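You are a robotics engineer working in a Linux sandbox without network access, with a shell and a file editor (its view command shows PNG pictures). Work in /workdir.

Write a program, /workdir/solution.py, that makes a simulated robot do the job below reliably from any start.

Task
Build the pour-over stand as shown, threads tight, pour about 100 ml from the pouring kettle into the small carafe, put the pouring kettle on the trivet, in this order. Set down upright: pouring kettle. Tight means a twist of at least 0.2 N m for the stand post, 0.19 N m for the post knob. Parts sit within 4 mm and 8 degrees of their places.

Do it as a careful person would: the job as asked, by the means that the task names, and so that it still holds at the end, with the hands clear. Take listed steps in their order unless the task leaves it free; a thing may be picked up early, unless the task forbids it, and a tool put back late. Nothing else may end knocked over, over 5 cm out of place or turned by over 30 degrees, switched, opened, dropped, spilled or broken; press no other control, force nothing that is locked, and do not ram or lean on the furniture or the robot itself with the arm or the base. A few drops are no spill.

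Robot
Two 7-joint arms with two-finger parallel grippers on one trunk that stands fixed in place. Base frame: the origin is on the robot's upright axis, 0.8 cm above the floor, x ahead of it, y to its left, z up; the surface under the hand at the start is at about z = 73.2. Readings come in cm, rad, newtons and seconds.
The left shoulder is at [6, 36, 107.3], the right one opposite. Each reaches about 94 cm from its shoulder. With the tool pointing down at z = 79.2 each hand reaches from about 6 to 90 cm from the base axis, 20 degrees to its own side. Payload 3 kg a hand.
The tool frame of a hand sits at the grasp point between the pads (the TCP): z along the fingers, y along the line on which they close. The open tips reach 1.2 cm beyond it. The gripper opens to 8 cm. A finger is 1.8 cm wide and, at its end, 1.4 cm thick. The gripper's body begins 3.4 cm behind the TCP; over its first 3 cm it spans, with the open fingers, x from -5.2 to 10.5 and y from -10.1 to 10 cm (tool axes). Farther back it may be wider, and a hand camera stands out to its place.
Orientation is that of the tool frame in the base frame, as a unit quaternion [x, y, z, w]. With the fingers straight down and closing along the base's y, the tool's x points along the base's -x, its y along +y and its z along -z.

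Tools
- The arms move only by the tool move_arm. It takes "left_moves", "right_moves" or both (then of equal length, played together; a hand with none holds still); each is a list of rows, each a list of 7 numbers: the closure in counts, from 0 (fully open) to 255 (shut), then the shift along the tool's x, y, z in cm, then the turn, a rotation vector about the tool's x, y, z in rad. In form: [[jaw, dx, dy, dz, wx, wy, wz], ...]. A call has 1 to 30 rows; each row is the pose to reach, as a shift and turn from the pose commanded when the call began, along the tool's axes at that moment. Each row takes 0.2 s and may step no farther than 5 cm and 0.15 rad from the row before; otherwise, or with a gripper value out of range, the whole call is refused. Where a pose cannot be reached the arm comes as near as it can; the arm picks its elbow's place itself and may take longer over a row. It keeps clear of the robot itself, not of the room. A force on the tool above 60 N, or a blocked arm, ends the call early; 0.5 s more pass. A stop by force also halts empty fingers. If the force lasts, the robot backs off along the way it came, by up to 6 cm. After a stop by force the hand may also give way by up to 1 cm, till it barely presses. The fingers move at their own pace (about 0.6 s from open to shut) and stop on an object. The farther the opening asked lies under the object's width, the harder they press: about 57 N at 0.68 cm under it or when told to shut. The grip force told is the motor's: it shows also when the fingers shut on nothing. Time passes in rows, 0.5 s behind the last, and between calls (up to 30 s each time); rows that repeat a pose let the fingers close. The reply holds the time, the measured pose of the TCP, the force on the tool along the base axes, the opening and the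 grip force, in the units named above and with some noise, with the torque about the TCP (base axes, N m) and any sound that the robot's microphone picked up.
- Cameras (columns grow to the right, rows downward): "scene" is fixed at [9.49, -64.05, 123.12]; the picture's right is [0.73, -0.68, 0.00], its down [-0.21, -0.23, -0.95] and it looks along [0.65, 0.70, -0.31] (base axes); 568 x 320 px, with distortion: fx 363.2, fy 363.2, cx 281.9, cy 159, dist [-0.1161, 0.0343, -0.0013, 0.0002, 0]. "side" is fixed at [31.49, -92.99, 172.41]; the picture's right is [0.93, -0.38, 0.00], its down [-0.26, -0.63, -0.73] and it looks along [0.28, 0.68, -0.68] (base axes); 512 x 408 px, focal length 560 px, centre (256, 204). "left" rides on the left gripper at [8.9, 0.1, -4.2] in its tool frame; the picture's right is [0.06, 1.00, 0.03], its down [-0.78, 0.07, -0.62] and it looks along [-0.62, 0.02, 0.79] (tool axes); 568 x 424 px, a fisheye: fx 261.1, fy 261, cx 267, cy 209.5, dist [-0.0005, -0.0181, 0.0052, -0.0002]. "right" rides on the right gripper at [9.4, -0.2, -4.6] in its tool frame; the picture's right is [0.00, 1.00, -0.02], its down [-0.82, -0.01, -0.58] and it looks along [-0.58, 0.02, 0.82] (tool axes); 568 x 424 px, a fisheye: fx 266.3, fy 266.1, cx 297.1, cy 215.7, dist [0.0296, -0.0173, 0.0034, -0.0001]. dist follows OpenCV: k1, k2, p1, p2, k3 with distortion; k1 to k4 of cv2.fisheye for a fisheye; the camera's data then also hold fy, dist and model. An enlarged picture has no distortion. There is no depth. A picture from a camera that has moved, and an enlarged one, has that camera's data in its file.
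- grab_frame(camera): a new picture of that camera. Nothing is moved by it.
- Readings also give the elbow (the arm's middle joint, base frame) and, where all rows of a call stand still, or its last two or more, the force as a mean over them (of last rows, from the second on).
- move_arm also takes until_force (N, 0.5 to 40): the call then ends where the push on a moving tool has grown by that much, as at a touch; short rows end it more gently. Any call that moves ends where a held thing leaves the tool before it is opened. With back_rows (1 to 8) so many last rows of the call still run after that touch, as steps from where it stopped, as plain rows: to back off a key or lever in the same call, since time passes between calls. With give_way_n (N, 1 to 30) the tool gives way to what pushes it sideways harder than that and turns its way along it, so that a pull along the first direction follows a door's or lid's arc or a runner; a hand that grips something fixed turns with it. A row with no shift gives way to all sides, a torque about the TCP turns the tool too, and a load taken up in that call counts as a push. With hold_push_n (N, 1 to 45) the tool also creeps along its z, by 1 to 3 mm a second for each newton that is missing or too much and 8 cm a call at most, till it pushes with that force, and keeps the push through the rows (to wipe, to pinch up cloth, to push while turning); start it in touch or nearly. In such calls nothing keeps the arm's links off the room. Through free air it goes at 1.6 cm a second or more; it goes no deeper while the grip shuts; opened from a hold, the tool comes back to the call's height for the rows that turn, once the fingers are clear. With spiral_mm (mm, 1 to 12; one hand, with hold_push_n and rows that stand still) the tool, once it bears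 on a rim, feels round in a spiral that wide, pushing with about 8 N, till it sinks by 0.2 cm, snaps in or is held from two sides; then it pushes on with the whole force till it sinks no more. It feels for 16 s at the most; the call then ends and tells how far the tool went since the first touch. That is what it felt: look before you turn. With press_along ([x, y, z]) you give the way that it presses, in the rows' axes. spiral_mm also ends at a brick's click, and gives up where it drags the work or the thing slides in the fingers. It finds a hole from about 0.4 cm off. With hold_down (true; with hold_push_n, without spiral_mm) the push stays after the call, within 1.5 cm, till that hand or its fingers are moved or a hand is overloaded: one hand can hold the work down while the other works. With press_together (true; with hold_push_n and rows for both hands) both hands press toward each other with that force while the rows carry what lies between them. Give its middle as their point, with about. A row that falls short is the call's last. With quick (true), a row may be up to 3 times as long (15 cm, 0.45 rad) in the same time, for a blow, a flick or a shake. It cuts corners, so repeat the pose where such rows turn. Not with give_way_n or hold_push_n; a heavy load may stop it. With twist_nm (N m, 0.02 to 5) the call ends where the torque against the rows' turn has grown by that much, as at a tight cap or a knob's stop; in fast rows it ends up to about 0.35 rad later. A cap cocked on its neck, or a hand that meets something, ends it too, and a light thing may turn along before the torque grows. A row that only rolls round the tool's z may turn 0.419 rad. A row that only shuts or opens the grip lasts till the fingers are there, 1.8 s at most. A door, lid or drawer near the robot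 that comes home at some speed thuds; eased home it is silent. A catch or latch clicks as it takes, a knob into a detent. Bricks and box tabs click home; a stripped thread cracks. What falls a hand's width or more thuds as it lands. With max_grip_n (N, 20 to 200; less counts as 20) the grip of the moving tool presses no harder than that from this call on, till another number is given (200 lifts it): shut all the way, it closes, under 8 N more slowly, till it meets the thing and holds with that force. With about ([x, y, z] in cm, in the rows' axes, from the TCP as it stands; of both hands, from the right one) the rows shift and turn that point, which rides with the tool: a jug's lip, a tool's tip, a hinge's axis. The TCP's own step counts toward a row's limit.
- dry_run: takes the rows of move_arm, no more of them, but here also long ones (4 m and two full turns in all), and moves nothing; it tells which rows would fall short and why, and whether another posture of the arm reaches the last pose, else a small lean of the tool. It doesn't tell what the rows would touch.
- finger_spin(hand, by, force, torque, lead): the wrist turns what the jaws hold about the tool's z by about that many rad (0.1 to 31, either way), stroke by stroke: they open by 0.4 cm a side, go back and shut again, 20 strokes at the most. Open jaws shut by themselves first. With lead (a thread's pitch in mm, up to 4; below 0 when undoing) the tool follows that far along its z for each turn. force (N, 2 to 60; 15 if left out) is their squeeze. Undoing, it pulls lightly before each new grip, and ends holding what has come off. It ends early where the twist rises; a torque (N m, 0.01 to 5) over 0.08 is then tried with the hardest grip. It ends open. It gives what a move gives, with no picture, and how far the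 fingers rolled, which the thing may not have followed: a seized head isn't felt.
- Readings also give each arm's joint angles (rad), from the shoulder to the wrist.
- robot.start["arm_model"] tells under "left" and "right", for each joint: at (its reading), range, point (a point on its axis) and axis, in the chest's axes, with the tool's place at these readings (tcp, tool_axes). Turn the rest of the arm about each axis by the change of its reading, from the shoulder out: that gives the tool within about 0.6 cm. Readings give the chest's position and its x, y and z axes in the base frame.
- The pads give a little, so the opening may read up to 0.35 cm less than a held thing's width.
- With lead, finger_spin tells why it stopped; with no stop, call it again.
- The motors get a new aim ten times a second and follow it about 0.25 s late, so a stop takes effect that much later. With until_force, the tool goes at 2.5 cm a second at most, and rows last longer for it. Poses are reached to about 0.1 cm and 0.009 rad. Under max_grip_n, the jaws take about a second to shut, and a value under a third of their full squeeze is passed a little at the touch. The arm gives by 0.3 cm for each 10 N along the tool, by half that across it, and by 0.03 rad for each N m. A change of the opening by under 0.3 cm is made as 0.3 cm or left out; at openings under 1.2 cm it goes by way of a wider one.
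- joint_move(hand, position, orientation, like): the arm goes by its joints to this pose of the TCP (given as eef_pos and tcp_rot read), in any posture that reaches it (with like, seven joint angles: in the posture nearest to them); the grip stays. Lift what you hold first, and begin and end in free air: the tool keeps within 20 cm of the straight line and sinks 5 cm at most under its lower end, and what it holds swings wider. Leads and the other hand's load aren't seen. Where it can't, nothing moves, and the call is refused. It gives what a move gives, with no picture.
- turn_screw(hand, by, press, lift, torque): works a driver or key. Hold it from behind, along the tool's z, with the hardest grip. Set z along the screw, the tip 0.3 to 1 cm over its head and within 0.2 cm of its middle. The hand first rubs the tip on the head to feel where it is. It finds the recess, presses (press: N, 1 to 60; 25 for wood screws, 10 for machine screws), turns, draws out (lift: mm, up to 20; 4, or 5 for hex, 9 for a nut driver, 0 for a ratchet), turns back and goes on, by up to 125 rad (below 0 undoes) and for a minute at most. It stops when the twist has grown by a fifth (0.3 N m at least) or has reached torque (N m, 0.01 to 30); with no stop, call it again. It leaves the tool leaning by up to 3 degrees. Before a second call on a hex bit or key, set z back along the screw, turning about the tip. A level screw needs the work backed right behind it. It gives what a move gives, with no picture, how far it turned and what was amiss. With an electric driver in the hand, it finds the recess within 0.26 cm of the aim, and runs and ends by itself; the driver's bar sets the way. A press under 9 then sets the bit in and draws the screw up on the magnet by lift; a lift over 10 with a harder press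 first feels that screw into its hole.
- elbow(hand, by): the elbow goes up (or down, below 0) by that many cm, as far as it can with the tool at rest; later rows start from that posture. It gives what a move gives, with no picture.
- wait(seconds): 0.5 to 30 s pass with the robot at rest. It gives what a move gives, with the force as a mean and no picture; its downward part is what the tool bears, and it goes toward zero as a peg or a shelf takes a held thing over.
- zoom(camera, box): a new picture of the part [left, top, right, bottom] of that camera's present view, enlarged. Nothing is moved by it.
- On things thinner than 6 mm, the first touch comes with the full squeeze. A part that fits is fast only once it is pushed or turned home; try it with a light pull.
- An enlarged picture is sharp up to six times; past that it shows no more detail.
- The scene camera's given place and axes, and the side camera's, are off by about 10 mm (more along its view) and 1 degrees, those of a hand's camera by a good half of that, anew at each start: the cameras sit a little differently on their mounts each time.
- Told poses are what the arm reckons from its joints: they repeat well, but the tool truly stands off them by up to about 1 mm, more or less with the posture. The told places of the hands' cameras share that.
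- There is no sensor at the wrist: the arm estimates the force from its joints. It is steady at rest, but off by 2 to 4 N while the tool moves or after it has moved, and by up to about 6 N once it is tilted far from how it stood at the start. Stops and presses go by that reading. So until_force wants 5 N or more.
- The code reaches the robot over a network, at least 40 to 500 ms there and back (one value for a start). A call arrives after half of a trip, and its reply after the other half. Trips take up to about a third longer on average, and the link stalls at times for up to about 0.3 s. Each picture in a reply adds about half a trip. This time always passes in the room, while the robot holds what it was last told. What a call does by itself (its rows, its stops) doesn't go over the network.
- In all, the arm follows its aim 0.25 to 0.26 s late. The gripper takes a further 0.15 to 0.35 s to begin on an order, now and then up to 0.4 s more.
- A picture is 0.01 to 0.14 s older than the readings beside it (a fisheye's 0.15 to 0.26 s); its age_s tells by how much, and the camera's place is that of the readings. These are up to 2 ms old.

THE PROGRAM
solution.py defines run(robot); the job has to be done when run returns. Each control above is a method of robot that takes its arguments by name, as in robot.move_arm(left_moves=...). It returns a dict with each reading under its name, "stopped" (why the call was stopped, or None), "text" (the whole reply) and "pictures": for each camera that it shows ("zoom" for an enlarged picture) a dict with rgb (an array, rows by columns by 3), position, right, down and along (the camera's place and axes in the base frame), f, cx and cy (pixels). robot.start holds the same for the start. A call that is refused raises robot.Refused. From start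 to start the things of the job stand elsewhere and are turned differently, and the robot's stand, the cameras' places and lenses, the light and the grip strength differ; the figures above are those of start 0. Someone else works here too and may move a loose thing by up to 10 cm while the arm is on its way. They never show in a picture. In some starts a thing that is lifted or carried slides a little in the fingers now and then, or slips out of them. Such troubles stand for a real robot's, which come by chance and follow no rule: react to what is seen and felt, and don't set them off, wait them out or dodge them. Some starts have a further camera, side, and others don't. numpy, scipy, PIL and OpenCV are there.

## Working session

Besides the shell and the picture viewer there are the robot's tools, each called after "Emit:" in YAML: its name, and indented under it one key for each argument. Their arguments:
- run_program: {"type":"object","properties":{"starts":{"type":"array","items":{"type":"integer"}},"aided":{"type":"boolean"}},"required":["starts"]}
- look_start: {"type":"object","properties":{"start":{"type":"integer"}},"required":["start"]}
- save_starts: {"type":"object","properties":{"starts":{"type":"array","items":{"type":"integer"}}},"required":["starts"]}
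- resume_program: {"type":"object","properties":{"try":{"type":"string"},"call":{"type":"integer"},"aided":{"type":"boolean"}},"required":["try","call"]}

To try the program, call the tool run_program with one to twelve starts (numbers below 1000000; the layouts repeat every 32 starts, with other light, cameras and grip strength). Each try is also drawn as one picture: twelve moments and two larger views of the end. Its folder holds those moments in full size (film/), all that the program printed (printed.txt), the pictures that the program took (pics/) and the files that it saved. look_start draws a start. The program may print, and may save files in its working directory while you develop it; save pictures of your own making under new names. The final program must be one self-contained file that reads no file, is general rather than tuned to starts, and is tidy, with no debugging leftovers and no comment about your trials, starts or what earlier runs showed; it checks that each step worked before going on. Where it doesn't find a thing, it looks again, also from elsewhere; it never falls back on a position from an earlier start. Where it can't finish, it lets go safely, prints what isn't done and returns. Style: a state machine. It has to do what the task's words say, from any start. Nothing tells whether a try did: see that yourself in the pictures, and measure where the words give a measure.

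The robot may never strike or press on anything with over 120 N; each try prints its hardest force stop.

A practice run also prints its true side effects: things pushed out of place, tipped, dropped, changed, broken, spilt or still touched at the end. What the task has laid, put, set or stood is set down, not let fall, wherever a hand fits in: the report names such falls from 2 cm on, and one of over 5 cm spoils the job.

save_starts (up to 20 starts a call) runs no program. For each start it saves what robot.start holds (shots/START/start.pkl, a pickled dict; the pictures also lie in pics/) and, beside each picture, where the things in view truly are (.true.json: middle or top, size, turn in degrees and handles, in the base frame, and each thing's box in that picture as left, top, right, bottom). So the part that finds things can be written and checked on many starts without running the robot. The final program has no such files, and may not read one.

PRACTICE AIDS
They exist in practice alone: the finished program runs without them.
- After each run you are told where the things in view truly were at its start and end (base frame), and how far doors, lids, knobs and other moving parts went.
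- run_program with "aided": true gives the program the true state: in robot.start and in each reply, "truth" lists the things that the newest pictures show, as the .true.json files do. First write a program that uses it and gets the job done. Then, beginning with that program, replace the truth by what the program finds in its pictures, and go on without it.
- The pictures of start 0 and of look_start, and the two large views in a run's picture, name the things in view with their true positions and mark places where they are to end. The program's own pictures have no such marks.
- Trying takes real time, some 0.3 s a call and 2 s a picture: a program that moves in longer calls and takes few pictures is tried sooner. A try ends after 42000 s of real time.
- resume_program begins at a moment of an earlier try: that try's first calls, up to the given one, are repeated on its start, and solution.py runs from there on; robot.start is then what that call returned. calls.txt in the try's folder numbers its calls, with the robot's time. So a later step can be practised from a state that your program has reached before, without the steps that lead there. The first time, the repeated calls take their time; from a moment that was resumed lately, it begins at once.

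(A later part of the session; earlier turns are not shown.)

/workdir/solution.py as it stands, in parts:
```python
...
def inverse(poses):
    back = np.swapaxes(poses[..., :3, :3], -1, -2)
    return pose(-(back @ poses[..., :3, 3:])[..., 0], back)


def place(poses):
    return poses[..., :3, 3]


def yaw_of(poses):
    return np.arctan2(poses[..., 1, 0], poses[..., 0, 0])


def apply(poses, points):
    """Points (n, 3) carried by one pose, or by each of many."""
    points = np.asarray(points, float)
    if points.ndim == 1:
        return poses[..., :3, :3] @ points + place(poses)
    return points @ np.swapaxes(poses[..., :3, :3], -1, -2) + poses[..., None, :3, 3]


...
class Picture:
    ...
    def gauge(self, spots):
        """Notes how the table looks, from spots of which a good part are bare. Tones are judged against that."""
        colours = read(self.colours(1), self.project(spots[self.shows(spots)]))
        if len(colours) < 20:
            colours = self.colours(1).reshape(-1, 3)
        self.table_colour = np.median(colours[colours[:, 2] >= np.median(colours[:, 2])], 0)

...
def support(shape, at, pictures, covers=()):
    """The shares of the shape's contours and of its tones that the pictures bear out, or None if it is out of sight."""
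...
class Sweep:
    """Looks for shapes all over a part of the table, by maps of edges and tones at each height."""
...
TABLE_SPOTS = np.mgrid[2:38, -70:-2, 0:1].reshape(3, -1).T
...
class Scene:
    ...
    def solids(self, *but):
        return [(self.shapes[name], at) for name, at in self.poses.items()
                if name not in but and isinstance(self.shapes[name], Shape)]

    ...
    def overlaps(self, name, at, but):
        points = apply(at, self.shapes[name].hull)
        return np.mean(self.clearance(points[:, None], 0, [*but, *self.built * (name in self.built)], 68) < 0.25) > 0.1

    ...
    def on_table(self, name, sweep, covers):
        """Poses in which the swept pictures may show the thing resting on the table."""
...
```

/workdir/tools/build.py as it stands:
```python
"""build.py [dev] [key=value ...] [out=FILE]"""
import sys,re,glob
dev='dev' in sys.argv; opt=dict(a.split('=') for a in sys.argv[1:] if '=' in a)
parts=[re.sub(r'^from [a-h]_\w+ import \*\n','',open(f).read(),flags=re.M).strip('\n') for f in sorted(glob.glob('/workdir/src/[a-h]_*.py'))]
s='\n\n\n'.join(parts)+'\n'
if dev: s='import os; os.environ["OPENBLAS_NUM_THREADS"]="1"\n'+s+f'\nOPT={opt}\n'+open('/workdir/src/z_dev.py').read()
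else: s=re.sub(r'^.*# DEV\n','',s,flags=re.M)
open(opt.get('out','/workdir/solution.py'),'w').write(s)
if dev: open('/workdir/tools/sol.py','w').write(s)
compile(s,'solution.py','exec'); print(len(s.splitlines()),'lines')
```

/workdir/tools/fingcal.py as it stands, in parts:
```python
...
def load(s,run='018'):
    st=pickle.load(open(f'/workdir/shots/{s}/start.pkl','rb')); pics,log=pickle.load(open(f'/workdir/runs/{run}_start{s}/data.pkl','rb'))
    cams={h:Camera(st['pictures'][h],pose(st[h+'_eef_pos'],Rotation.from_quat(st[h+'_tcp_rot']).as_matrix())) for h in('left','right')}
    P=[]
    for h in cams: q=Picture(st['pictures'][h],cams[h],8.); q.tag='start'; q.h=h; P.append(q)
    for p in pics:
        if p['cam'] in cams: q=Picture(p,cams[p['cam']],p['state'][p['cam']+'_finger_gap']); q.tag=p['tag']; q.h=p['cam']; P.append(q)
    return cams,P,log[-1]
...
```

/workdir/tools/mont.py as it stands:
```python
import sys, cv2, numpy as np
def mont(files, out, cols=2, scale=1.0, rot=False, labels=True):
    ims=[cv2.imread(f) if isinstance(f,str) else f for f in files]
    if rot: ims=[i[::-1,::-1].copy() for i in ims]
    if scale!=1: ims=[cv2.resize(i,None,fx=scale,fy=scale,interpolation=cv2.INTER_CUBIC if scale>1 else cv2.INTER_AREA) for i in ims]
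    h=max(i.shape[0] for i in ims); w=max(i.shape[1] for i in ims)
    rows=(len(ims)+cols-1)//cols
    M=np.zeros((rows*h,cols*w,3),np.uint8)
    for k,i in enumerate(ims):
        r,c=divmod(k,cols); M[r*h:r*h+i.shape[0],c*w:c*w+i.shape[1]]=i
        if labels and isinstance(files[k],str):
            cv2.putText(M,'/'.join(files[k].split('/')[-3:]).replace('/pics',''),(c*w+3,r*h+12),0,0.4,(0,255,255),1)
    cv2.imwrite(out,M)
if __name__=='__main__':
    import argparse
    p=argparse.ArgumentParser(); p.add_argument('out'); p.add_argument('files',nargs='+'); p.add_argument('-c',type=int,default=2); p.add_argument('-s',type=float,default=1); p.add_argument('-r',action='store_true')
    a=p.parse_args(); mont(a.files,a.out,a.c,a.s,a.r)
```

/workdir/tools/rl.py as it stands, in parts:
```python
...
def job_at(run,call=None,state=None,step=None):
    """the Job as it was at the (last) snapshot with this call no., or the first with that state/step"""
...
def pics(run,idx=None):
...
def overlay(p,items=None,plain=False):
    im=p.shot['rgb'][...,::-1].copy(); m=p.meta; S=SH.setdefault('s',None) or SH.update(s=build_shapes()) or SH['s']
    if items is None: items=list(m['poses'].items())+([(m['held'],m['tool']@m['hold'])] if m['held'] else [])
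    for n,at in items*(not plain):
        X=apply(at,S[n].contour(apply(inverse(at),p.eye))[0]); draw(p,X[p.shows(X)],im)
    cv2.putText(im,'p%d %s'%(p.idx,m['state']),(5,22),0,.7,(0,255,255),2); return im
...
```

View /workdir/tmp/a.png

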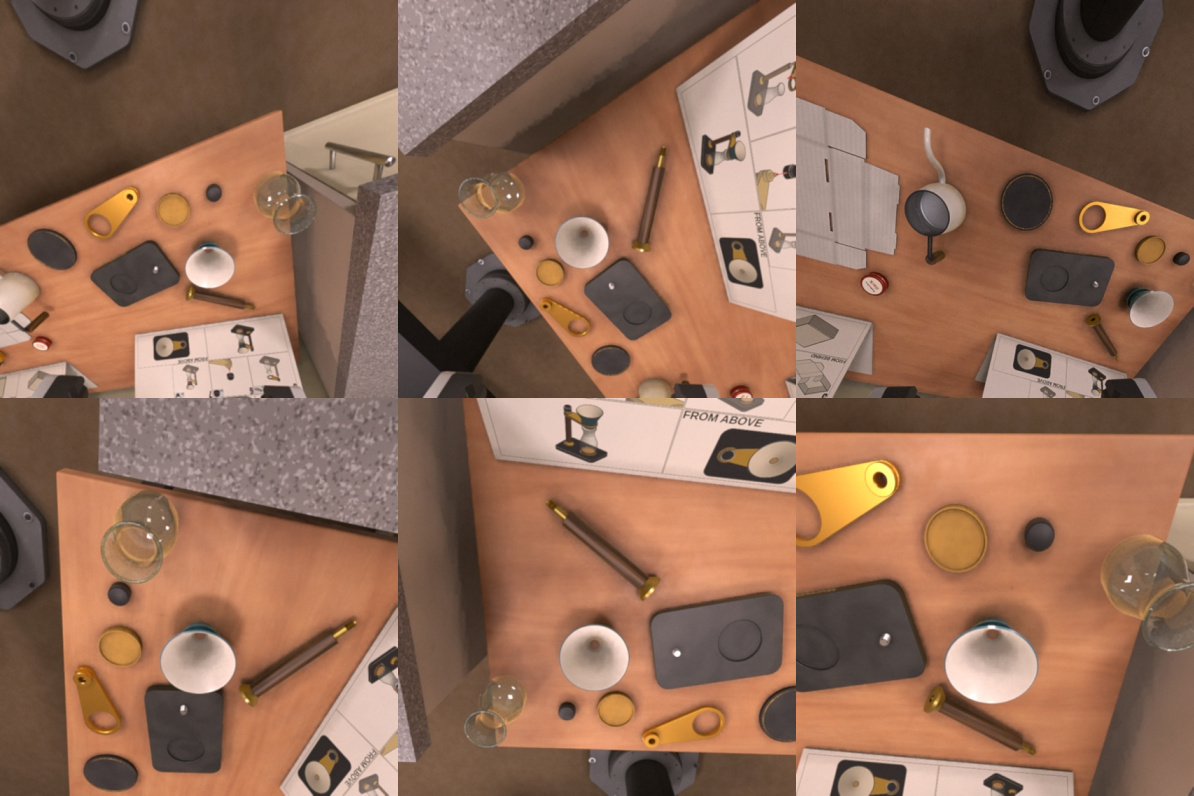

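```bash
cd /workdir && cat src/d_vision.py
```

```text
from c_things import *


# ---------------------------------------------------------------- pictures

OPPONENT = np.array([[1 / 3, 1 / 3, 1 / 3], [1, -1, 0], [0.5, 0.5, -1]], np.float32)


def camera_pose(shot):
    return frame(shot["position"], shot["along"], shot["right"])


def through_lens(shot, points):
    """Pixels of points given in the camera's frame."""
    flat = points[..., :2] / np.maximum(points[..., 2:], 1e-3)
    if shot.get("model") == "fisheye":
        radius = norm(points[..., :2]) + 1e-9
        angle = np.arctan2(radius, points[..., 2])
        flat = points[..., :2] * (angle * np.polyval([*shot["dist"][::-1], 1], angle ** 2) / radius)[..., None]
    return flat * [shot["f"], shot.get("fy", shot["f"])] + [shot["cx"], shot["cy"]]


def read(image, pixels):
    flat = np.resize(pixels.astype(np.float32), (pixels.size // 2048 + 1, 1024, 2))
    values = cv2.remap(image, np.clip(flat, -9, 9000), None, cv2.INTER_LINEAR, borderMode=cv2.BORDER_REPLICATE)
    return values.reshape(-1, image.shape[2])[:pixels.size // 2].reshape(pixels.shape[:-1] + image.shape[2:])


def ramp(value, zero, one):
    return np.clip((value - zero) / (one - zero), 0, 1)


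class Camera:
    """A hand's camera: where it is said to sit on the tool, and where it does sit."""

    def __init__(self, shot, tool):
        self.shot = shot
        self.told = self.mount = inverse(tool) @ camera_pose(shot)

    def box(self, tool, points):
        """The square part of the view that holds the points, or None if they are out of view."""
        pixels = through_lens(self.shot, apply(inverse(tool @ self.mount), points))
        size = self.shot["rgb"].shape[1::-1]
        low, high = np.clip(pixels.min(0), 0, size), np.clip(pixels.max(0), 0, size)
        return [int(v) for v in (*low, *high)] if min(high - low) > 8 else None


class Picture:
    """A picture from a hand's camera, with that hand's opening and the balls round the other arm at the time."""

    def __init__(self, shot, camera, gap, other_arm):
        self.shot, self.camera, self.gap, self.other_arm, self.made = shot, camera, gap, other_arm, {}
        self.tool, self.table_colour = camera_pose(shot) @ inverse(camera.told), None

    @property
    def eye(self):
        return place(self.tool @ self.camera.mount)

    def project(self, points):
        return through_lens(self.shot, apply(inverse(self.tool @ self.camera.mount), points))

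    def pixel(self, points):
        """The size of a pixel at these points."""
        local = apply(inverse(self.tool @ self.camera.mount), points)
        far = norm(local) if self.shot.get("model") else np.maximum(local[..., 2], 0.6 * norm(local))
        return np.median(far) / self.shot["f"]

    def holds(self, points):
        pixels = self.project(points)
        return np.all((pixels > 2) & (pixels < np.array(self.shot["rgb"].shape[1::-1]) - 3), -1)

    def shows(self, points):
        """Which points lie in the picture and not behind the hand's own body or fingers."""
        eye = place(self.camera.mount)
        ray = apply(inverse(self.tool), points) - eye
        seen = self.holds(points) & (unit(ray) @ self.camera.mount[:3, 2] > 0.52)
        for x in (1.05, 0, -1.05):
            share = (x - eye[0]) / np.minimum(ray[..., 0], -1e-6)
            out, z = abs(eye[1] + ray[..., 1] * share) - self.gap / 2, eye[2] + ray[..., 2] * share
            finger = (out > ramp(z, -0.8, -1.0) - 0.12) & (out < 1.4 + 1.1 * ramp(z, -0.4, -2.1))
            seen &= (share > 1) | (z > 1.3) | ((z > -3.0) & ~finger)
        return seen

    def colours(self, blur):
        """Lightness, redness and yellowness on a log scale, blurred by about that many pixels."""
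        key = "colours", round(2 * np.log2(max(blur, 0.7)))
        if key not in self.made:
            logs = np.log(self.shot["rgb"].astype(np.float32) + 20) @ OPPONENT.T
            self.made[key] = cv2.GaussianBlur(logs, (0, 0), 2 ** (key[1] / 2))
        return self.made[key]

    def edge_field(self, width):
        """The way that edges run, as a vector of the doubled angle, spread over about that many pixels."""
        key = "edges", round(2 * np.log2(max(width, 1)))
        if key not in self.made:
            width = 2 ** (key[1] / 2)
            dy, dx = np.gradient(self.colours(width / 4), axis=(0, 1))
            tensor = np.stack([(dx * dx - dy * dy).sum(-1), (2 * dx * dy).sum(-1), (dx * dx + dy * dy).sum(-1)], -1)
            tensor = cv2.GaussianBlur(tensor / np.sqrt(tensor[..., 2:] + 1e-6), (0, 0), width / 1.6)
            self.made[key] = tensor[..., :2] / (tensor[..., 2:] + 0.04 / width)
        return self.made[key]

    def edginess(self, points, tangents, slack):
        """From -1 to 1, how much the picture has edges along the tangents within the slack (cm) of the points."""
        pixels = self.project(points)
        run = unit(self.project(points + 0.1 * tangents) - pixels)
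        field = read(self.edge_field(slack / self.pixel(points)), pixels)
        return field[..., 0] * (run[..., 1] ** 2 - run[..., 0] ** 2) - 2 * field[..., 1] * run[..., 0] * run[..., 1]

    def match(self, points, tangents, reach):
        """For contour points: the way across, how far that way the best edge lies, and how clear it is."""
        across = unit(np.cross(points - self.eye, tangents))
        along = unit(np.cross(across, points - self.eye))
        pixel = self.pixel(points)
        reach = max(reach, 2.5 * pixel)
        step = reach / 7
        offsets = np.arange(-9, 10) * step
        blur = max(0.7, 0.5 * step / pixel)
        lanes = np.array([-2, 0, 2])[:, None, None, None]
        strips = points + along * lanes * blur * pixel + across * offsets[:, None, None]
        colours = read(self.colours(blur), self.project(strips))
        jump = norm(np.gradient(colours.mean(0), axis=0)) * 2.5 * blur * pixel / step
        drift = norm(colours[2] - colours[0]) * 0.6
        clarity = jump ** 2 / (jump ** 2 + 6 * drift ** 2 + 0.035 ** 2)
        peak = (jump[1:-1] > jump[:-2]) & (jump[1:-1] >= jump[2:])
        merit = (clarity * np.sqrt(jump) * np.exp(-(offsets[:, None] / reach) ** 2))[1:-1] * peak
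        best, each = merit.argmax(0) + 1, np.arange(len(points))
        before, top, after = (jump[best + k, each] for k in (-1, 0, 1))
        offset = offsets[best] + step * np.clip(0.5 * (after - before) / (2 * top - before - after + 1e-9), -0.5, 0.5)
        return across, offset, clarity[best, each] * peak.any(0)

    def gauge(self, spots):
        """Notes how the table looks, from spots of which a good part are bare. Tones are judged against that."""
        colours = read(self.colours(1), self.project(spots[self.shows(spots)]))
        if len(colours) < 20:
            colours = self.colours(1).reshape(-1, 3)
        self.table_colour = np.median(colours[colours[:, 2] >= np.median(colours[:, 2])], 0)

    def tones(self, points):
        """From 0 to 1, how much the colour at each point is of each tone."""
        light, red, yellow = np.moveaxis(read(self.colours(0.12 / self.pixel(points)), self.project(points)), -1, 0)
        table = self.table_colour
        light, pale = light - table[0], ramp(yellow / table[2], 0.8, 0.55)
        return np.stack([0 * light, ramp(light, 0.0, -0.25) * pale, ramp(light, -0.25, 0.1) * pale,
                         ramp(light, -0.05, -0.3) * ramp(red - table[1], -0.05, 0.05)
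                         * ramp(yellow / table[2], 0.25, 0.45),
                         ramp(light, -0.7, -0.4) * (1 - pale), ramp(red, 0.02, -0.1),
                         ramp(yellow / table[2], 0.97, 0.85) * ramp(light, -0.6, -0.35) * ramp(light, 0.35, 0.2)], -1)


# ---------------------------------------------------------------- fitting shapes to pictures

def in_sight(picture, points, covers):
    """Which points the picture shows, clear of the other arm and of the (shape, pose) covers."""
    (middles,), radii = picture.other_arm
    rays = (points - picture.eye)[:, None]
    nearest = np.clip(np.sum(rays * (middles - picture.eye), -1) / norm(rays) ** 2, 0, 1)
    seen = picture.shows(points) & np.all(norm(picture.eye + rays * nearest[..., None] - middles) > radii, 1)
    for shape, at in covers:
        back = inverse(at)
        seen[seen] = ~shape.hides(apply(back, points[seen] + 0.7 * unit(picture.eye - points[seen])),
                                  apply(back, picture.eye))
    return seen


def sight_edges(picture, shape, at, reach, covers):
    """The shape's contour points in sight, with the way across, the offset and clarity of their edges, and weights."""
    points, tangents, weight = shape.contour(apply(inverse(at), picture.eye))
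    points, tangents = apply(at, points), tangents @ at[:3, :3].T
    weight = weight * norm(np.cross(unit(points - picture.eye), tangents))
    seen = in_sight(picture, points, covers)
    if seen.sum() < 8:
        return None
    return points[seen], *picture.match(points[seen], tangents[seen], reach), weight[seen]


def levers(points, across, axes):
    """How a small shift and turn in the given frame moves the points across their edges."""
    points, across = apply(inverse(axes), points), across @ axes[:3, :3]
    return np.concatenate([across, np.cross(points, across)], -1)


def nudge(change):
    return pose(change[:3]) @ turn(*change[3:])


def robust_solve(rows, spread_of, so_far):
    """The change that best explains the (levers, offsets, weights, tolerance) rows, within the given spreads."""
    lever, offset, weight, tolerance = (np.concatenate(v) for v in zip(*rows))
    stiffness, change = 1 / np.maximum(spread_of, 1e-5) ** 2, np.zeros(len(so_far))
    for widen in (2, 1.5, 1, 1, 1):
        trust = weight / (1 + ((offset - lever @ change) / (widen * tolerance)) ** 2) ** 2
        change = np.linalg.solve(lever.T @ (lever * trust[:, None]) + np.diag(stiffness),
                                 lever.T @ (trust * offset) - stiffness * so_far)
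    return change


def fit(shape, at, pictures, freedom, covers=(), axes=None, reaches=(0.8, 0.4, 0.2, 0.12)):
    """The pose near the given one whose contours best meet the pictures' edges; freedom is its spread in the axes."""
    axes, moved = pose(apply(at, shape.middle)) if axes is None else axes, np.zeros(6)
    relative = inverse(axes) @ at
    for reach in reaches:
        rows = []
        for picture in pictures:
            if edges := sight_edges(picture, shape, axes @ relative, reach, covers):
                points, across, offset, clarity, weight = edges
                pixel = picture.pixel(points)
                rows.append((levers(points, across, axes), offset, weight * clarity / (0.1 + pixel) ** 2,
                             np.full(len(points), max(0.5 * reach, pixel))))
        if rows:
            change = robust_solve(rows, np.array(freedom), moved)
            axes, moved = axes @ nudge(change), moved + change
    return axes @ relative


def likeliest(shape, poses, offsets, pictures, count):
    """Of the poses, each shifted by the best of the offsets, those whose contours meet the most edges."""
    scores = np.zeros((len(poses), len(offsets)))
    for score, at in zip(scores, poses):
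        for picture in pictures:
            points, tangents, weight = shape.contour(apply(inverse(at), picture.eye))
            points, tangents = apply(at, points), tangents @ at[:3, :3].T
            seen = np.flatnonzero(picture.shows(points))[::len(points) // 200 + 1]
            if len(seen) > 8:
                edginess = picture.edginess(points[seen] + offsets[:, None], tangents[seen], 0.3)
                score += edginess @ weight[seen] / weight[seen].sum()
    best = np.argsort(-scores.max(1))[:count]
    return pose(offsets[scores[best].argmax(1)]) @ poses[best]


def support(shape, at, pictures, covers=()):
    """The shares of the shape's contours and of its tones that the pictures bear out, or None if it is out of sight."""
    met, whole, toned = 0, 0, []
    for picture in pictures:
        if edges := sight_edges(picture, shape, at, 0.2, covers):
            points, _, offset, clarity, weight = edges
            met += weight @ (ramp(clarity, 0.15, 0.65) * ramp(abs(offset) - picture.pixel(points), 0.14, 0.04))
            whole += weight.sum()
        if edges and picture.table_colour is not None:
            points, tones = shape.patches(apply(inverse(at), picture.eye))
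            points = apply(at, points)
            seen = in_sight(picture, points, covers)
            if seen.any():
                toned.extend(picture.tones(points[seen])[np.arange(seen.sum()), tones[seen]])
    return (met / whole, np.mean(toned or 1)) if whole else None


def calibrate(finger_pictures, shape=None, at=None, pictures=()):
    """Sets the cameras' mounts by the look of their own fingers and of one thing, and gives that thing's pose."""
    cameras = list(dict.fromkeys(picture.camera for picture in finger_pictures))
    spreads = np.concatenate([[1, 1, 1, 0.02, 0.02, 0.02] * len(cameras), [3, 3, 3, 0, 0, 0.2]])

    def row(picture, points, across, offset, weight, tolerance, of_thing=0):
        lever, first = np.zeros((len(points), len(spreads))), 6 * cameras.index(picture.camera)
        lever[:, first:first + 6], lever[:, -6:] = -levers(points, across, picture.tool), of_thing
        return lever, offset, weight, np.full(len(points), tolerance)

    for reach in (0.2, 0.15, 0.1, 0.07, 0.07):
        rows = []
        for picture in finger_pictures:
            points, tangents, _ = finger_wire(picture.gap).edges
            points, tangents = apply(picture.tool, points), tangents @ picture.tool[:3, :3].T
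            across, offset, clarity = picture.match(points, tangents, reach)
            rows.append(row(picture, points, across, offset, clarity * picture.holds(points) / 0.03 ** 2, 0.5 * reach))
        for picture in pictures:
            if edges := sight_edges(picture, shape, at, 4 * reach, ()):
                points, across, offset, clarity, weight = edges
                rows.append(row(picture, points, across, offset, weight * clarity / 0.3 ** 2, 2 * reach,
                                levers(points, across, at)))
        change = robust_solve(rows, spreads, 0 * spreads).reshape(-1, 6)
        for camera, its_change in zip(cameras, change):
            camera.mount = nudge(its_change) @ camera.mount
        at = at if shape is None else at @ nudge(change[-1])
    for picture in (*finger_pictures, *pictures):
        picture.made.clear()
    return at


def rough_mount(finger_pictures):
    """Shifts a camera's mount till its fingers lie about where its pictures show them."""
    shifts = np.mgrid[-1.5:1.6:0.25, -1.2:1.3:0.12, -1.5:1.6:0.12].reshape(3, -1).T
    score = 0
    for picture in finger_pictures:
        points, tangents, _ = (v[::3] for v in finger_wire(picture.gap).edges)
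        held = picture.holds(apply(picture.tool, points))
        score += picture.edginess(apply(picture.tool, points[held] - shifts[:, None]),
                                  tangents[held] @ picture.tool[:3, :3].T, 0.14).sum(1)
    camera = finger_pictures[0].camera
    camera.mount = pose(shifts[np.argmax(score)]) @ camera.mount


class Sweep:
    """Looks for shapes all over a part of the table, by maps of edges and tones at each height."""

    def __init__(self, pictures, low, high, floor, step=0.4, slack=0.5):
        self.pictures, self.step, self.slack, self.levels = pictures, step, slack, {}
        self.grid = np.moveaxis(np.mgrid[low[0]:high[0]:step, low[1]:high[1]:step, floor:floor + 1:2][..., 0], 0, -1)

    def level(self, height):
        if height not in self.levels:
            points, total, count = self.grid + UP * height, np.zeros(self.grid.shape[:2] + (9,)), 0.3
            for picture in self.pictures:
                seen = picture.shows(points)
                if seen.any():
                    ways = [picture.edginess(points[seen], heading(k * np.pi / 4), self.slack) for k in range(4)]
                    total[seen] += np.c_[(ways[0] - ways[2]) / 2, (ways[1] - ways[3]) / 2, picture.tones(points[seen])]
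                    count += seen[..., None]
            self.levels[height] = np.moveaxis(total / count, -1, 0).astype(np.float32)
        return self.levels[height]

    def _gather(self, points, channels, weights):
        total = np.zeros(self.grid.shape[:2], np.float32)
        for point, channel, weight in zip(points, channels, weights):
            i, j = np.round(point[:2] / self.step).astype(int)
            layer = self.level(round(point[2]))[channel]
            source = layer[max(i, 0):i if i < 0 else None, max(j, 0):j if j < 0 else None]
            total[max(-i, 0):-i if i > 0 else None, max(-j, 0):-j if j > 0 else None] += np.float32(weight) * source
        return total

    def find(self, shape, rest, yaws, count):
        """The likeliest poses of a shape that lies as in the rest pose, turned by one of the yaws."""
        above = apply(inverse(rest), UP * 300)
        points, tangents, weight = shape.contour(above)
        some = np.searchsorted(np.cumsum(weight), (np.arange(70) + 0.5) / 70 * weight.sum())
        spots, tones = shape.patches(above)
        few = slice(None, None, len(spots) // 30 + 1)
        scores = []
        for at in turn(z=yaws) @ rest:
            run = tangents[some] @ at[:3, :3].T
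            score = self._gather(np.tile(apply(at, points[some]), (2, 1)), np.repeat([0, 1], 70),
                                 np.r_[run[:, 0] ** 2 - run[:, 1] ** 2, 2 * run[:, 0] * run[:, 1]] / 70)
            if len(spots):
                score *= 0.3 + self._gather(apply(at, spots[few]), tones[few] + 2, np.ones(30)) / len(spots[few])
            scores.append(score)
        scores = np.array(scores)
        best = np.argpartition(-scores, 2000, None)[:2000]
        found = []
        for k, i, j in zip(*np.unravel_index(best[np.argsort(-scores.flat[best])], scores.shape)):
            if len(found) < count and all(norm(self.grid[i, j] - p) > 2 or abs(wrap(yaws[k] - y)) > 0.6
                                          for p, y in found):
                found.append((self.grid[i, j], yaws[k]))
        return [pose(p) @ turn(z=y) @ rest for p, y in found]


def water_levels(now, empty):
    """Compares two (picture, carafe's pose). Tells whether the floor has turned blue with water, and gives volumes (ml)
    with how well the far edge of a calm surface shows at each as the topmost change."""
    heights = np.arange(0.35, 8, 0.04)
    radii = np.interp(heights, *np.transpose(CARAFE_INSIDE[-2::-1])[::-1])

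    def edges_and_floor(picture, carafe):
        away = place(carafe) - picture.eye
        ways = heading(np.arctan2(away[1], away[0]) + np.linspace(-1, 1, 31))
        arcs = place(carafe) + UP * heights[:, None, None] + ways * radii[:, None, None]
        disc = place(carafe) + UP * heights[0] + np.r_[ways, -ways] * np.linspace(0.5, 1.7, 4)[:, None, None]
        colours = picture.colours(0.04 / picture.pixel(arcs))
        under, over, floor = (read(colours, picture.project(points))
                              for points in (arcs - 0.11 * UP, arcs + 0.11 * UP, disc))
        return under - over, np.median(floor, (0, 1)) - np.median(over[heights > 5], (0, 1))

    (edges, floor), (old_edges, old_floor) = edges_and_floor(*now), edges_and_floor(*empty)
    light, red, yellow = np.moveaxis(edges - old_edges, -1, 0)
    change = 0.6 * abs(light) - red - yellow - 0.3 * ndimage.maximum_filter1d(norm(old_edges), 5, 0)
    merit = ndimage.gaussian_filter1d((0.7 * ramp(change, 0.02, 0.09) + 0.3 * ramp(change, 0.02, 0.4)).mean(1), 1.5)
    higher = np.r_[np.maximum.accumulate(merit[::-1])[::-1][10:], np.zeros(10)]
    return sum((old_floor - floor)[1:]) > 0.065, np.cumsum(np.pi * radii ** 2 * 0.04), merit - higher
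```

```bash
cd /workdir && cp solution.py tmp/final_076.py && python tools/build.py dev until=PLAN bad=0; grep -n "stopped\|60" runs/076_start313/calls.txt | head -5; head -c 600 runs/076_start313/calls.txt
```

```text
2265 lines
60:60 104.1 s move_arm
94:94 160.4 s joint_move
160:160 266.3 s move_arm
213:213 360.5 s move_arm
260:260 444.6 s move_arm
1 1.5 s move_arm
2 2.5 s move_arm
3 2.6 s zoom
4 4.3 s move_arm
5 5.4 s move_arm
6 5.5 s zoom
7 5.7 s zoom
8 6.2 s grab_frame
9 7.7 s move_arm
10 8.7 s move_arm
11 8.8 s zoom
12 10.5 s move_arm
13 11.6 s move_arm
14 11.7 s zoom
15 11.9 s zoom
16 12.3 s grab_frame
17 18.7 s joint_move
18 20.3 s move_arm
19 21.7 s joint_move
20 22.5 s move_arm
21 22.7 s zoom
22 22.9 s zoom
23 27.4 s joint_move
24 28.3 s move_arm
25 28.4 s zoom
26 28.6 s zoom
27 32.2 s joint_move
28 33.1 s move_arm
29 35.4 s joint_move
30 36.2 s move_arm
31 36.3 s zoom
32 36.5 s zoom
33 40.7 s joint_move
34 41.5 s move_arm
35 41.
```

Emit:
run_program:
  starts: [325]
  aided: true

```text
start 325: the program ran to its end; ended at 115 s after 63 calls; force stops 0; side effects: none; picture: runs/077_start325/film.png
truly, at the start (base frame, cm): cork pad middle [59.7, 18.9, 74.9], turned -106.0 degrees; small carafe middle [61.8, 36.4, 80.3], turned -125.0 degrees; brass arm middle [56.7, 7.5, 75.2], turned -70.0 degrees; cone dripper middle [70.3, 22.7, 77.8], turned 102.0 degrees; stand post middle [84.2, 22.5, 75.6], turned 54.0 degrees; post knob middle [59.0, 26.8, 75.1], turned 11.0 degrees; pouring kettle middle [65.4, -24.3, 79.3], turned 9.0 degrees; trivet top [60.0, -9.5, 74.9], turned 167.0 degrees
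truly, at the end (base frame, cm): cork pad middle [59.7, 18.9, 74.9], turned -106.0 degrees; small carafe middle [61.8, 36.4, 80.3], turned -125.0 degrees; brass arm middle [56.7, 7.5, 75.2], turned -70.0 degrees; cone dripper middle [70.3, 22.7, 77.8], turned 102.0 degrees; stand post middle [84.2, 22.5, 75.6], turned 54.0 degrees; post knob middle [59.0, 26.8, 75.1], turned 11.0 degrees; pouring kettle middle [65.4, -24.3, 79.3], turned 9.0 degrees; trivet top [60.0, -9.5, 74.9], turned 167.0 degrees; trivet middle [60.0, -9.5, 74.6], turned -103.0 degrees; stand base middle [71.5, 4.8, 75.7], turned -78.0 degrees
truly, parts that move: sample box inner wall turns from 90 (shut) to 0 (open) degrees: -0 at the start, -0 to -0 on the way, -0 at the end; sample box wall top turns from 90 (shut) to 0 (open) degrees: -0 at the start, -0 to -0 on the way, -0 at the end; sample box front wall turns from 90 (shut) to 0 (open) degrees: -0 at the start, -0 to -0 on the way, -0 at the end; sample box left front ear turns from 90 (shut) to 0 (open) degrees: -0 at the start, -0 to -0 on the way, -0 at the end; sample box right front ear turns from 90 (shut) to 0 (open) degrees: -0 at the start, -0 to -0 on the way, -0 at the end
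Trouble in SEARCH: the post was not found
All done; the carafe holds about 0 ml.
poured 0 cpu 45
```

```bash
cd /workdir && cp tmp/final_076.py solution.py; cut -c1-170 runs/077_start325/log.txt; cd tools && cat > f1.py <<'E'
from rl import *
job=job_at('077:325',state='SEARCH'); sc=job.scene
P=[p for p in pics('077:325') if p.meta['state']=='SURVEY'][::2]
for p in P: p.gauge(apply(sc.poses['room'],TABLE_SPOTS))
mid=place(sc.poses['base']); sw=Sweep(P,mid-44,mid+44,sc.table); cov=sc.solids('post')
R=inverse(sc.poses['room']); print('leaflet',place(R@sc.poses['leaflet']),yaw_of(R@sc.poses['leaflet']))
for at in sc.on_table('post',sw,cov):
    print(apply(at,sc.shapes['post'].middle),at[:3,2],np.round(support(sc.shapes['post'],at,P,cov),2),sc.overlaps('post',at,['post']))
mont([overlay(p,list(sc.poses.items())) for p in P[:2]],'/workdir/tmp/a.png',2,1.0)
E
python f1.py
```

```text
CALIBRATE ['cork pad'] left  call 0 t 0.0 cpu 1 cost 0.0
    room p7 room merit=[1.47 1.47 1.19 1.29 1.09 1.28 1.47 1.47]
    room p7 base merit=[1.22 1.06 1.07 1.22 1.21 1.06 1.23 0.33]
    room p7 leaflet merit=[1.47 1.48 1.47 1.48]
SURVEY ['cork pad'] left  call 16 t 12.1 cpu 5 cost 0.0
    room p15 base merit=[1.44 1.05]
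    search p15 kettle merit=[1.37 1.04 1.04]
    search p15 trivet merit=[1.43 1.03]
    search p15 dripper merit=[1.3]
    search p15 brass arm merit=[1.45 0.89 0.88]
    search p15 post merit=[1. 1. 1.]
    search p15 cork pad merit=[1.41 1.18 0.98]
    search p15 carafe merit=[1.79 0.57]
    search p15 knob merit=[1.44 1.08 1.08]
SEARCH ['cork pad'] left  call 36 t 42.0 cpu 27 cost 0.9
    search p17 post merit=[1.05 1.05 1.05]
    search p18 post merit=[1.07 1.07 1.07]
    search p19 post merit=[1.03 1.03 1.03]
    around p20 dripper like=1.05
    search p20 post merit=[0.98 0.98 0.98]
    around p21 dripper like=1.02
    around p21 knob like=1.08
    search p21 post merit=[0.85 0.85 0.85]
Trouble in SEARCH: the post was not found
All done; the carafe holds about 0 ml.
poured 0 cpu 45
leaflet [ 41.34 -24.77   0.  ] -0.08798124860709565
[57.68  3.78 82.85] [-0.  0.  1.] [0.14 0.42] False
[59.47 27.27 82.85] [0. 0. 1.] [0.22 0.28] True
[55.09 12.19 82.85] [-0.  0.  1.] [0.25 0.33] True
[58.8  19.92 82.85] [-0.  0.  1.] [0.16 0.37] True
[55.99  9.58 82.85] [-0. -0.  1.] [0.11 0.33] True
[57.7  -1.7  82.85] [0. 0. 1.] [0.09 0.38] False
[82.33 20.4  75.08] [ 0.67  0.74 -0.02] [0.43 0.28] False
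[84.2  22.48 75.2 ] [ 0.59  0.81 -0.06] [0.87 0.1 ] False
[84.19 22.48 75.2 ] [ 0.59  0.81 -0.06] [0.87 0.1 ] False
[84.54 22.43 75.35] [ 0.63  0.78 -0.03] [0.63 0.09] False
[84.19 22.47 75.21] [ 0.59  0.81 -0.06] [0.86 0.1 ] False
[84.19 22.47 75.21] [ 0.59  0.81 -0.06] [0.86 0.1 ] False
[84.19 22.47 75.21] [ 0.59  0.81 -0.06] [0.87 0.1 ] False
[84.19 22.48 75.21] [ 0.59  0.81 -0.06] [0.86 0.1 ] False
```

View /workdir/tmp/a.png

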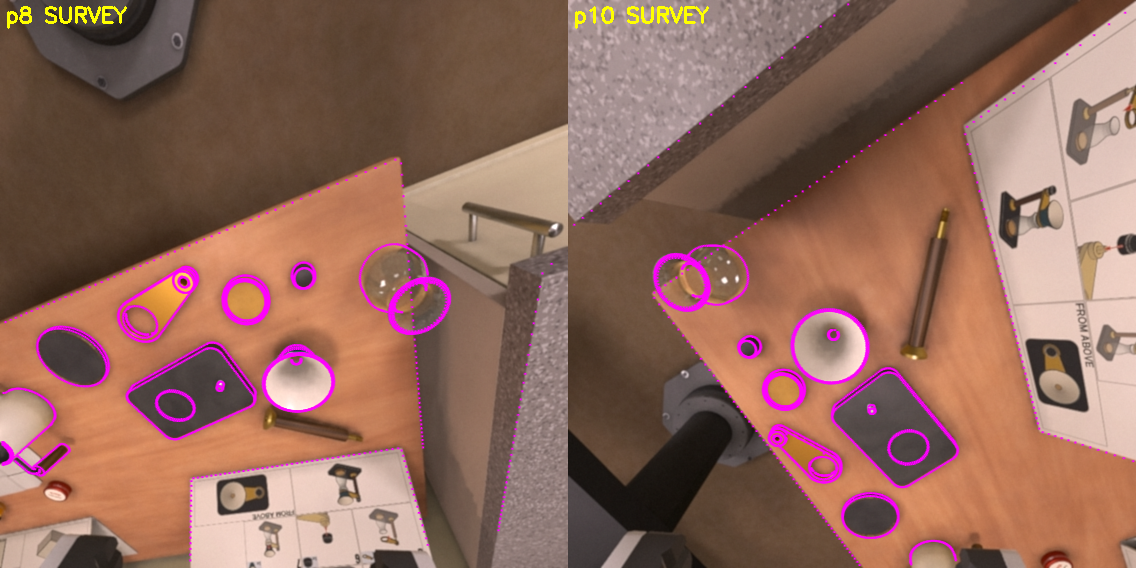

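```bash
cd /workdir; ls tools | tr '\n' ' '; cat tools/room3.py; ls shots | wc -l; ls shots/1000 shots/1000/pics; python - <<'E'
import json
t=json.load(open('/workdir/shots/1000/pics/000_left.true.json')); print(type(t)); print(str(t)[:900])
E
sed -n 60,131p src/b_shapes.py; df -h /workdir | tail -1; ls runs/*/rec.pkl | wc -l
```

```text
ay2.py ayaw.py brief.py bstop.py build.py calls.py cgap.py chk.py cnt.py ed.py errstat.py f1.py far.py fingcal.py fingmodel.py fingmodel2.py fingmodel3.py holds.py jump.py k1.py k2.py kgrasp.py lay.py lev1.py lev2.py lev3.py lev4.py lev5.py lint.py mem.py mont.py neg.py off1.py off2.py p2.py p3.py plan1.py post1.py post2.py post3.py pourgap.py prof.py prof2.py rect.py rel.py relt.py rl.py room1.py room2.py room2b.py room3.py scr.py shot.py showlog.py siftba.py sim.py simk.py slid2.py slides.py slips.py sol.py spir.py stats.py studfit.py surv.py t1.py tags.py top.py tops.py twists.py via.py vis1.py vis2.py vlib.py why.py wrap.py yawt.py from shot import *
import sol
res={}
for s in ([int(a) for a in sys.argv[1:]] or ALL):
    job,P=start(s); sc=job.scene; M={}
    sol.dev=lambda tag,**k: M.__setitem__(k['name'],k['merit'])
    try: sc.find_room(P,.9)
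    except Trouble as e: print(s,e,{n:np.round(m,2) for n,m in M.items()})
    res[s]=(sc.poses,M,truths(s)['cork pad'][2]-.7)
pickle.dump(res,open('/workdir/tmp/room3.pkl','wb'))
for n in ('room','base','leaflet'):
    rows=[]
    for s,(poses,M,z) in res.items():
        if n not in poses: continue
        same=[r[0][n] for t,r in res.items() if t%32==s%32 and n in r[0]]
        mid=lambda at: apply(at,SH['s'][n].middle)[:2]
        rows.append([s,max(norm(mid(a)-mid(poses[n])) for a in same),np.degrees(max(abs(wrap(2*(yaw_of(a)-yaw_of(poses[n]))))/2 for a in same)),poses[n][2,3]-z,max(M[n])])
    R=np.array(rows); print(n,R.min(0),R.max(0)); print(R[np.argsort(-R[:,1])[:4]]); print(R[np.argsort(R[:,4])[:4]])
B=np.array([np.r_[place(inverse(p['room'])@p['base'])[:2],(place(inverse(p['room'])@p['leaflet'])-place(inverse(p['room'])@p['base']))[:2],yaw_of(inverse(p['room'])@p['leaflet'])] for p,_,_ in res.values() if len(p)==3]); print(B.min(0),B.max(0))
96
shots/1000:
pics
start.pkl

shots/1000/pics:
000_left.json
000_left.png
000_left.true.json
000_right.json
000_right.png
000_right.true.json
000_scene.json
000_scene.png
000_scene.true.json
000_side.json
000_side.png
000_side.true.json
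<class 'dict'>
{'time_s': 0.0, 'things': [{'name': 'cork pad', 'centre': [63.4, -7.0, 74.0], 'size': [6.0, 6.0, 1.4], 'yaw': -89.0, 'tilt': 0, 'foot_top_z': [73.3, 74.7], 'box': [244, 104, 272, 132]}, {'name': 'small carafe', 'centre': [67.0, 5.3, 79.5], 'size': [6.7, 6.5, 12.3], 'yaw': -16.0, 'tilt': 0, 'foot_top_z': [73.3, 85.6], 'box': [298, 120, 332, 166]}, {'name': 'brass arm', 'centre': [58.6, -17.2, 74.3], 'size': [13.6, 5.9, 2.0], 'yaw': -96.0, 'tilt': 0, 'foot_top_z': [73.3, 75.3], 'box': [182, 82, 244, 114]}, {'name': 'cone dripper', 'centre': [85.3, -9.8, 76.9], 'size': [9.4, 9.2, 7.1], 'yaw': -164.0, 'tilt': 0, 'foot_top_z': [73.3, 80.4], 'box': [231, 190, 268, 228]}, {'name': 'stand post', 'centre': [72.2, -9.5, 74.7], 'size': [3.8, 3.8, 17.9], 'yaw': 28.0, 'tilt': 93, 'foot_top_z': [72.3, 77.1], 'box': [219, 118, 272, 184]}, {'name': 'post knob', 'centre': [61.5, 1.0, 74.3], 'size': [2.8,
        pairs = ((rings, rings[:-1]), (ahead, rings[1:]), (rims[:-1], np.roll(facing, 1, 1)), (rims[1:], facing))
        start, end, side_a, side_b = (np.concatenate([v.reshape(-1, 3) for v in pair]) for pair in pairs)
        length = norm(end - start)
        count = np.ceil((length - 0.02) / (1.5 * self.fine)).astype(int)
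        i, share = spread(count)
        edges = (start[i] + (end - start)[i] * share[:, None], unit(end - start)[i], side_a[i], side_b[i],
                 length[i] / count[i])
        a, b, c, d = (v.reshape(-1, 3) for v in (rings[:-1], ahead[:-1], rings[1:], ahead[1:]))
        i, share = spread(np.ceil(norm(c - a) / (0.7 * self.fine)).astype(int))
        start, end = a[i] + (c - a)[i] * share[:, None], b[i] + (d - b)[i] * share[:, None]
        j, share = spread(np.ceil(norm(end - start) / (0.7 * self.fine)).astype(int))
        return edges, (start[j] + (end - start)[j] * share[:, None], facing.reshape(-1, 3)[i[j]], np.full(len(j), tone))

    def distance(self, points):
        """Distance from the surface, for points in the shape's frame."""
        pad = np.full(3, 12 * self.fine)
        if self.grid is None:
            free = np.ones(np.ceil((self.high - self.low + 2 * pad) / self.fine).astype(int) + 2, bool)
            free[tuple(np.round((self.surface - self.low + pad) / self.fine).astype(int).T)] = False
            self.grid = (ndimage.distance_transform_edt(free) * self.fine).astype(np.float32)
        near = np.clip(points, self.low - pad, self.high + pad)
        cell = ((near - self.low + pad) / self.fine + 0.5).astype(int)
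        inner = self.grid[cell[..., 0], cell[..., 1], cell[..., 2]]
        return np.maximum(inner, norm(points - np.clip(points, self.low, self.high)))

    def hides(self, points, eye):
        """Which points the shape hides from the eye (all in the shape's frame)."""
        way = unit(eye - points)
        along = np.sum((self.middle - points) * way, -1)
        half = np.sqrt(np.maximum(self.radius ** 2 - norm(points + way * along[:, None] - self.middle) ** 2, 0))
        gone, end = np.maximum(along - half, 0), np.minimum(along + half, norm(eye - points))
        hidden = np.zeros(len(points), bool)
        live = np.flatnonzero(gone < end)
        while len(live):
            gap = self.distance(points[live] + way[live] * gone[live, None])
            hidden[live] = gap < 0.5 * self.fine
            gone[live] += np.maximum(gap - self.fine, 0.4 * self.fine)
            live = live[~hidden[live] & (gone[live] < end[live])]
        return hidden

    def contour(self, eye):
        """The edges in sight from the eye: points, tangents and weights."""
        sight = eye - self.edge
        front_a, front_b = np.sum(self.side_a * sight, -1) > 0, np.sum(self.side_b * sight, -1) > 0
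        i = np.flatnonzero((front_a != front_b) | (self.sharp & front_a))
        outward = unit(self.side_a[i] + self.side_b[i])
        seen = ~self.hides(self.edge[i] + (1.6 * outward + 2 * unit(sight[i])) * self.fine, eye)
        weight = self.length[i] * np.where(front_a[i] != front_b[i], 1.0, 0.4)
        return self.edge[i][seen], self.tangent[i][seen], weight[seen]

    def patches(self, eye):
        """Points of the surface that face the eye, and their tones."""
        i = self.samples[np.sum(self.normal[self.samples] * unit(eye - self.surface[self.samples]), -1) > 0.45]
        i = i[~self.hides(self.surface[i] + 2.5 * self.fine * self.normal[i], eye)]
        return self.surface[i], self.tone[i]


class Wire:
    """A thing known by a few straight edges only."""

    def __init__(self, segments, spacing):
        start, end = np.swapaxes(np.array(segments, float), 0, 1)
        i, share = spread(np.ceil(norm(end - start) / spacing).astype(int))
        self.edges = start[i] + (end - start)[i] * share[:, None], unit(end - start)[i], np.full(len(i), spacing)
        self.hull = self.edges[0]
        self.middle = self.hull.mean(0)

    def contour(self, eye):
        return self.edges

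    def patches(self, eye):
        return np.zeros((0, 3)), np.zeros(0, int)
/dev/vda        252G  5.6G   76G   7% /
63
```

```bash
cd /workdir/tools && cat shot.py lay.py neg.py | cut -c1-260; ls -la ../runs/*/rec.pkl | awk '{print $5, $9}' | sed 's#../runs/##;s#/rec.pkl##' | awk '{printf "%s(%d) ", $2, $1/1e6}'
```

```text
from rl import *
import pickle, json
from surv import truth
def start(s):
    st=pickle.load(open(f'/workdir/shots/{s}/start.pkl','rb')); job=Job(Fake(st)) if 's' not in SH else None
    if job: SH['s']=job.scene.shapes
    import sol; sol.build_shapes=lambda: SH['s']
    job=Job(Fake(st))
    P=[Picture(st['pictures'][h.side],h.camera,h.gap,h.other.chain.bulk(h.other.q[None])) for h in job.hands]
    for p in P: p.meta,p.idx=dict(state=''),s
    return job,P
def truths(s):
    T={}
    for f in glob.glob(f'/workdir/shots/{s}/pics/000_*.true.json'):
        for t in json.load(open(f))['things']:
            c=t.get('centre') or t.get('top')
            if c: T[t['name']]=np.array(c)
    return T
ALL=sorted(int(d) for d in os.listdir('/workdir/shots'))
"""layouts from truth: tmp/layouts.pkl = {L: poses in base frame}"""
from shot import *
res=pickle.load(open('/workdir/tmp/room3.pkl','rb')); start(0); S=SH['s']; out={}
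for L in range(32):
    T={}
    for s in res:
        if s%32==L:
            for f in glob.glob(f'/workdir/shots/{s}/pics/000_*.true.json'):
                for t in json.load(open(f))['things']:
                    if 'centre' in t or t['name'] not in T: T[t['name']]=t
    z=T['cork pad']['centre'][2]-.7; P={}
    for n in ('room','base','leaflet'):
        A=[r[0][n] for s,r in res.items() if s%32==L]
        if n=='base': A=[a if a[1,0]<0 or abs(a[1,0])<.0 else a@turn(z=np.pi) for a in A]
        P[n]=frame([*np.mean([place(a)[:2] for a in A],0),z],UP,np.mean([a[:3,0] for a in A],0))
    for n in LOOSE:
        t=T[TN[n]]; c=np.array(t.get('centre') or t['top']); yaw=np.radians([v for k,v in t.items() if 'turn' in k or 'yaw' in k][0])
        rest=LYING[n] if n=='post' and c[2]-z<4 else np.eye(4)
        at=turn(z=yaw+{'kettle':np.pi}.get(n,0))@rest; P[n]=pose([*(c-apply(at,S[n].middle))[:2],z])@at
    if P['post'][2,2]<.5:
        c=apply(P['post'],S['post'].middle); C=pose(c)@turn(z=np.arange(120)*np.pi/60)@pose(-c)@P['post']; score=np.zeros(120)
        for s in res:
            if s%32==L:
                for p in start(s)[1]:
                    p.gauge(apply(P['room'],TABLE_SPOTS)); off=np.mgrid[-1.5:1.6:.5,-1.5:1.6:.5,0:1].reshape(3,-1).T
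                    for k,at in enumerate(C):
                        X,t,w=S['post'].contour(apply(inverse(at),p.eye)); X,t=apply(at,X)[::3],(t@at[:3,:3].T)[::3]
                        Y,tn=S['post'].patches(apply(inverse(at),p.eye)); Y=apply(at,Y)
                        if p.shows(X).mean()>.9: score[k]+=(p.edginess(X+off[:,None],t,.4).mean(1)*(.3+p.tones(Y+off[:,None])[:,np.arange(len(Y)),tn].mean(1))).max()
        P['post']=C[score.argmax()]
    out[L]=P
pickle.dump(out,open('/workdir/tmp/layouts.pkl','wb'))
from sim import SC
for L in list(range(16))+[22]:
    sc=job_at(SC.get(L,'074:22'),state='PLAN').scene; P=out[L]
    ang=lambda n,k: np.degrees(wrap(np.arctan2(*sc.poses[n][1::-1,k])-np.arctan2(*P[n][1::-1,k]))).round()
    0 and print(L,'max err %.1f'%max(norm(apply(P[n],S[n].middle)-apply(sc.poses[n],S[n].middle)) for n in P),'kettle',ang('kettle',0),'arm',ang('brass arm',0),'base',ang('base',0),'post',ang('post',2) if P['post'][2,2]<.5 else 'up')
    print(L,ang('post',2),end='; ')
print()
for n in ['base','leaflet']+LOOSE:
    X=np.array([apply(inverse(P['room'])@P[n],S[n].middle)[:2] for P in out.values()]); print(n,X.min(0),X.max(0),'dist',np.round([f([norm(apply(P[n],S[n].middle)[:2]) for P in out.values()]) for f in (min,max)]))
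"""edge-only likeness at the right place and at wrong places, for close pictures"""
from why import *
from multiprocessing import Pool
def one(run):
    rng=np.random.default_rng(0); out=[]
    ms=[(r[3],r[2]['name'],r[2]['at']) for r in records(run) if r[0]=='dev' and r[1]=='measure']
    for p in pics(run,{m[0] for m in ms}):
        sc=scene_of(p)
        for i,n,at in ms:
            if i!=p.idx: continue
            cov=covers_of(sc,p,n); out.append((n,1,sc.likeness(n,at,[p],cov),run,i))
            for k in range(3):
                w=sc.refit(n,pose(heading(rng.uniform(0,7))*rng.uniform(1.5,6))@at@(turn(z=rng.normal(0,.2)) if at[2,2]>.9 else np.eye(4)),[p],cov)
                mid=sc.shapes[n].middle
                if norm(apply(w,mid)-apply(at,mid))>.5: out.append((n,0,sc.likeness(n,w,[p],cov),run,i,norm(apply(w,mid)-apply(at,mid))))
    return out
with Pool(2) as P: R=sum(P.map(one,[os.path.basename(d) for d in glob.glob('/workdir/runs/043*')]),[])
for n in sorted({r[0] for r in R}):
    a=[r[2] for r in R if r[0]==n and r[1] and r[2] is not None]; b=sorted([(round(r[2],2),round(r[5],1)) for r in R if r[0]==n and not r[1] and r[2] is not None])
    print(n,'right',np.sort(a)[:5],'wrong',len(b),[(float(x),float(y)) for x,y in b[-5:]])
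026_start10(2) 027_start10(8) 028_start10(40) 029_start10(26) 030_start10(18) 031_start10(6) 032_start10(15) 033_start10(6) 034_start0(9) 034_start1(10) 034_start11(9) 034_start12(9) 034_start2(9) 034_start3(8) 034_start4(9) 034_start5(10) 034_start6(8) 034_start7(8) 034_start8(34) 034_start9(8) 035_start13(30) 035_start14(11) 035_start15(8) 036_start13(9) 036_start8(10) 037_start2(20) 038_start0(9) 039_start0(9) 040_start0(40) 041_start0(9) 042_start0(22) 043_start0(29) 044_start3(5) 045_start7(5) 046_start6(20) 047_start13(39) 048_start14(2) 049_start14(12) 051_start42(20) 052_start64(34) 053_start71(29) 053_start97(9) 054_start71(5) 055_start71(5) 056_start71(7) 058_start106(23) 059_start20(15) 064_start169(3) 065_start176(22) 066_start173(18) 069_start22(5) 069_start24(5) 074_start1046(22) 074_start22(25) 074_start24(86) 074_start54(28) 074_start88(93) 075_start1046(85) 075_start22(101) 075_start3(86) 075_start54(104) 075_start57(112) 077_start325(11) 
```

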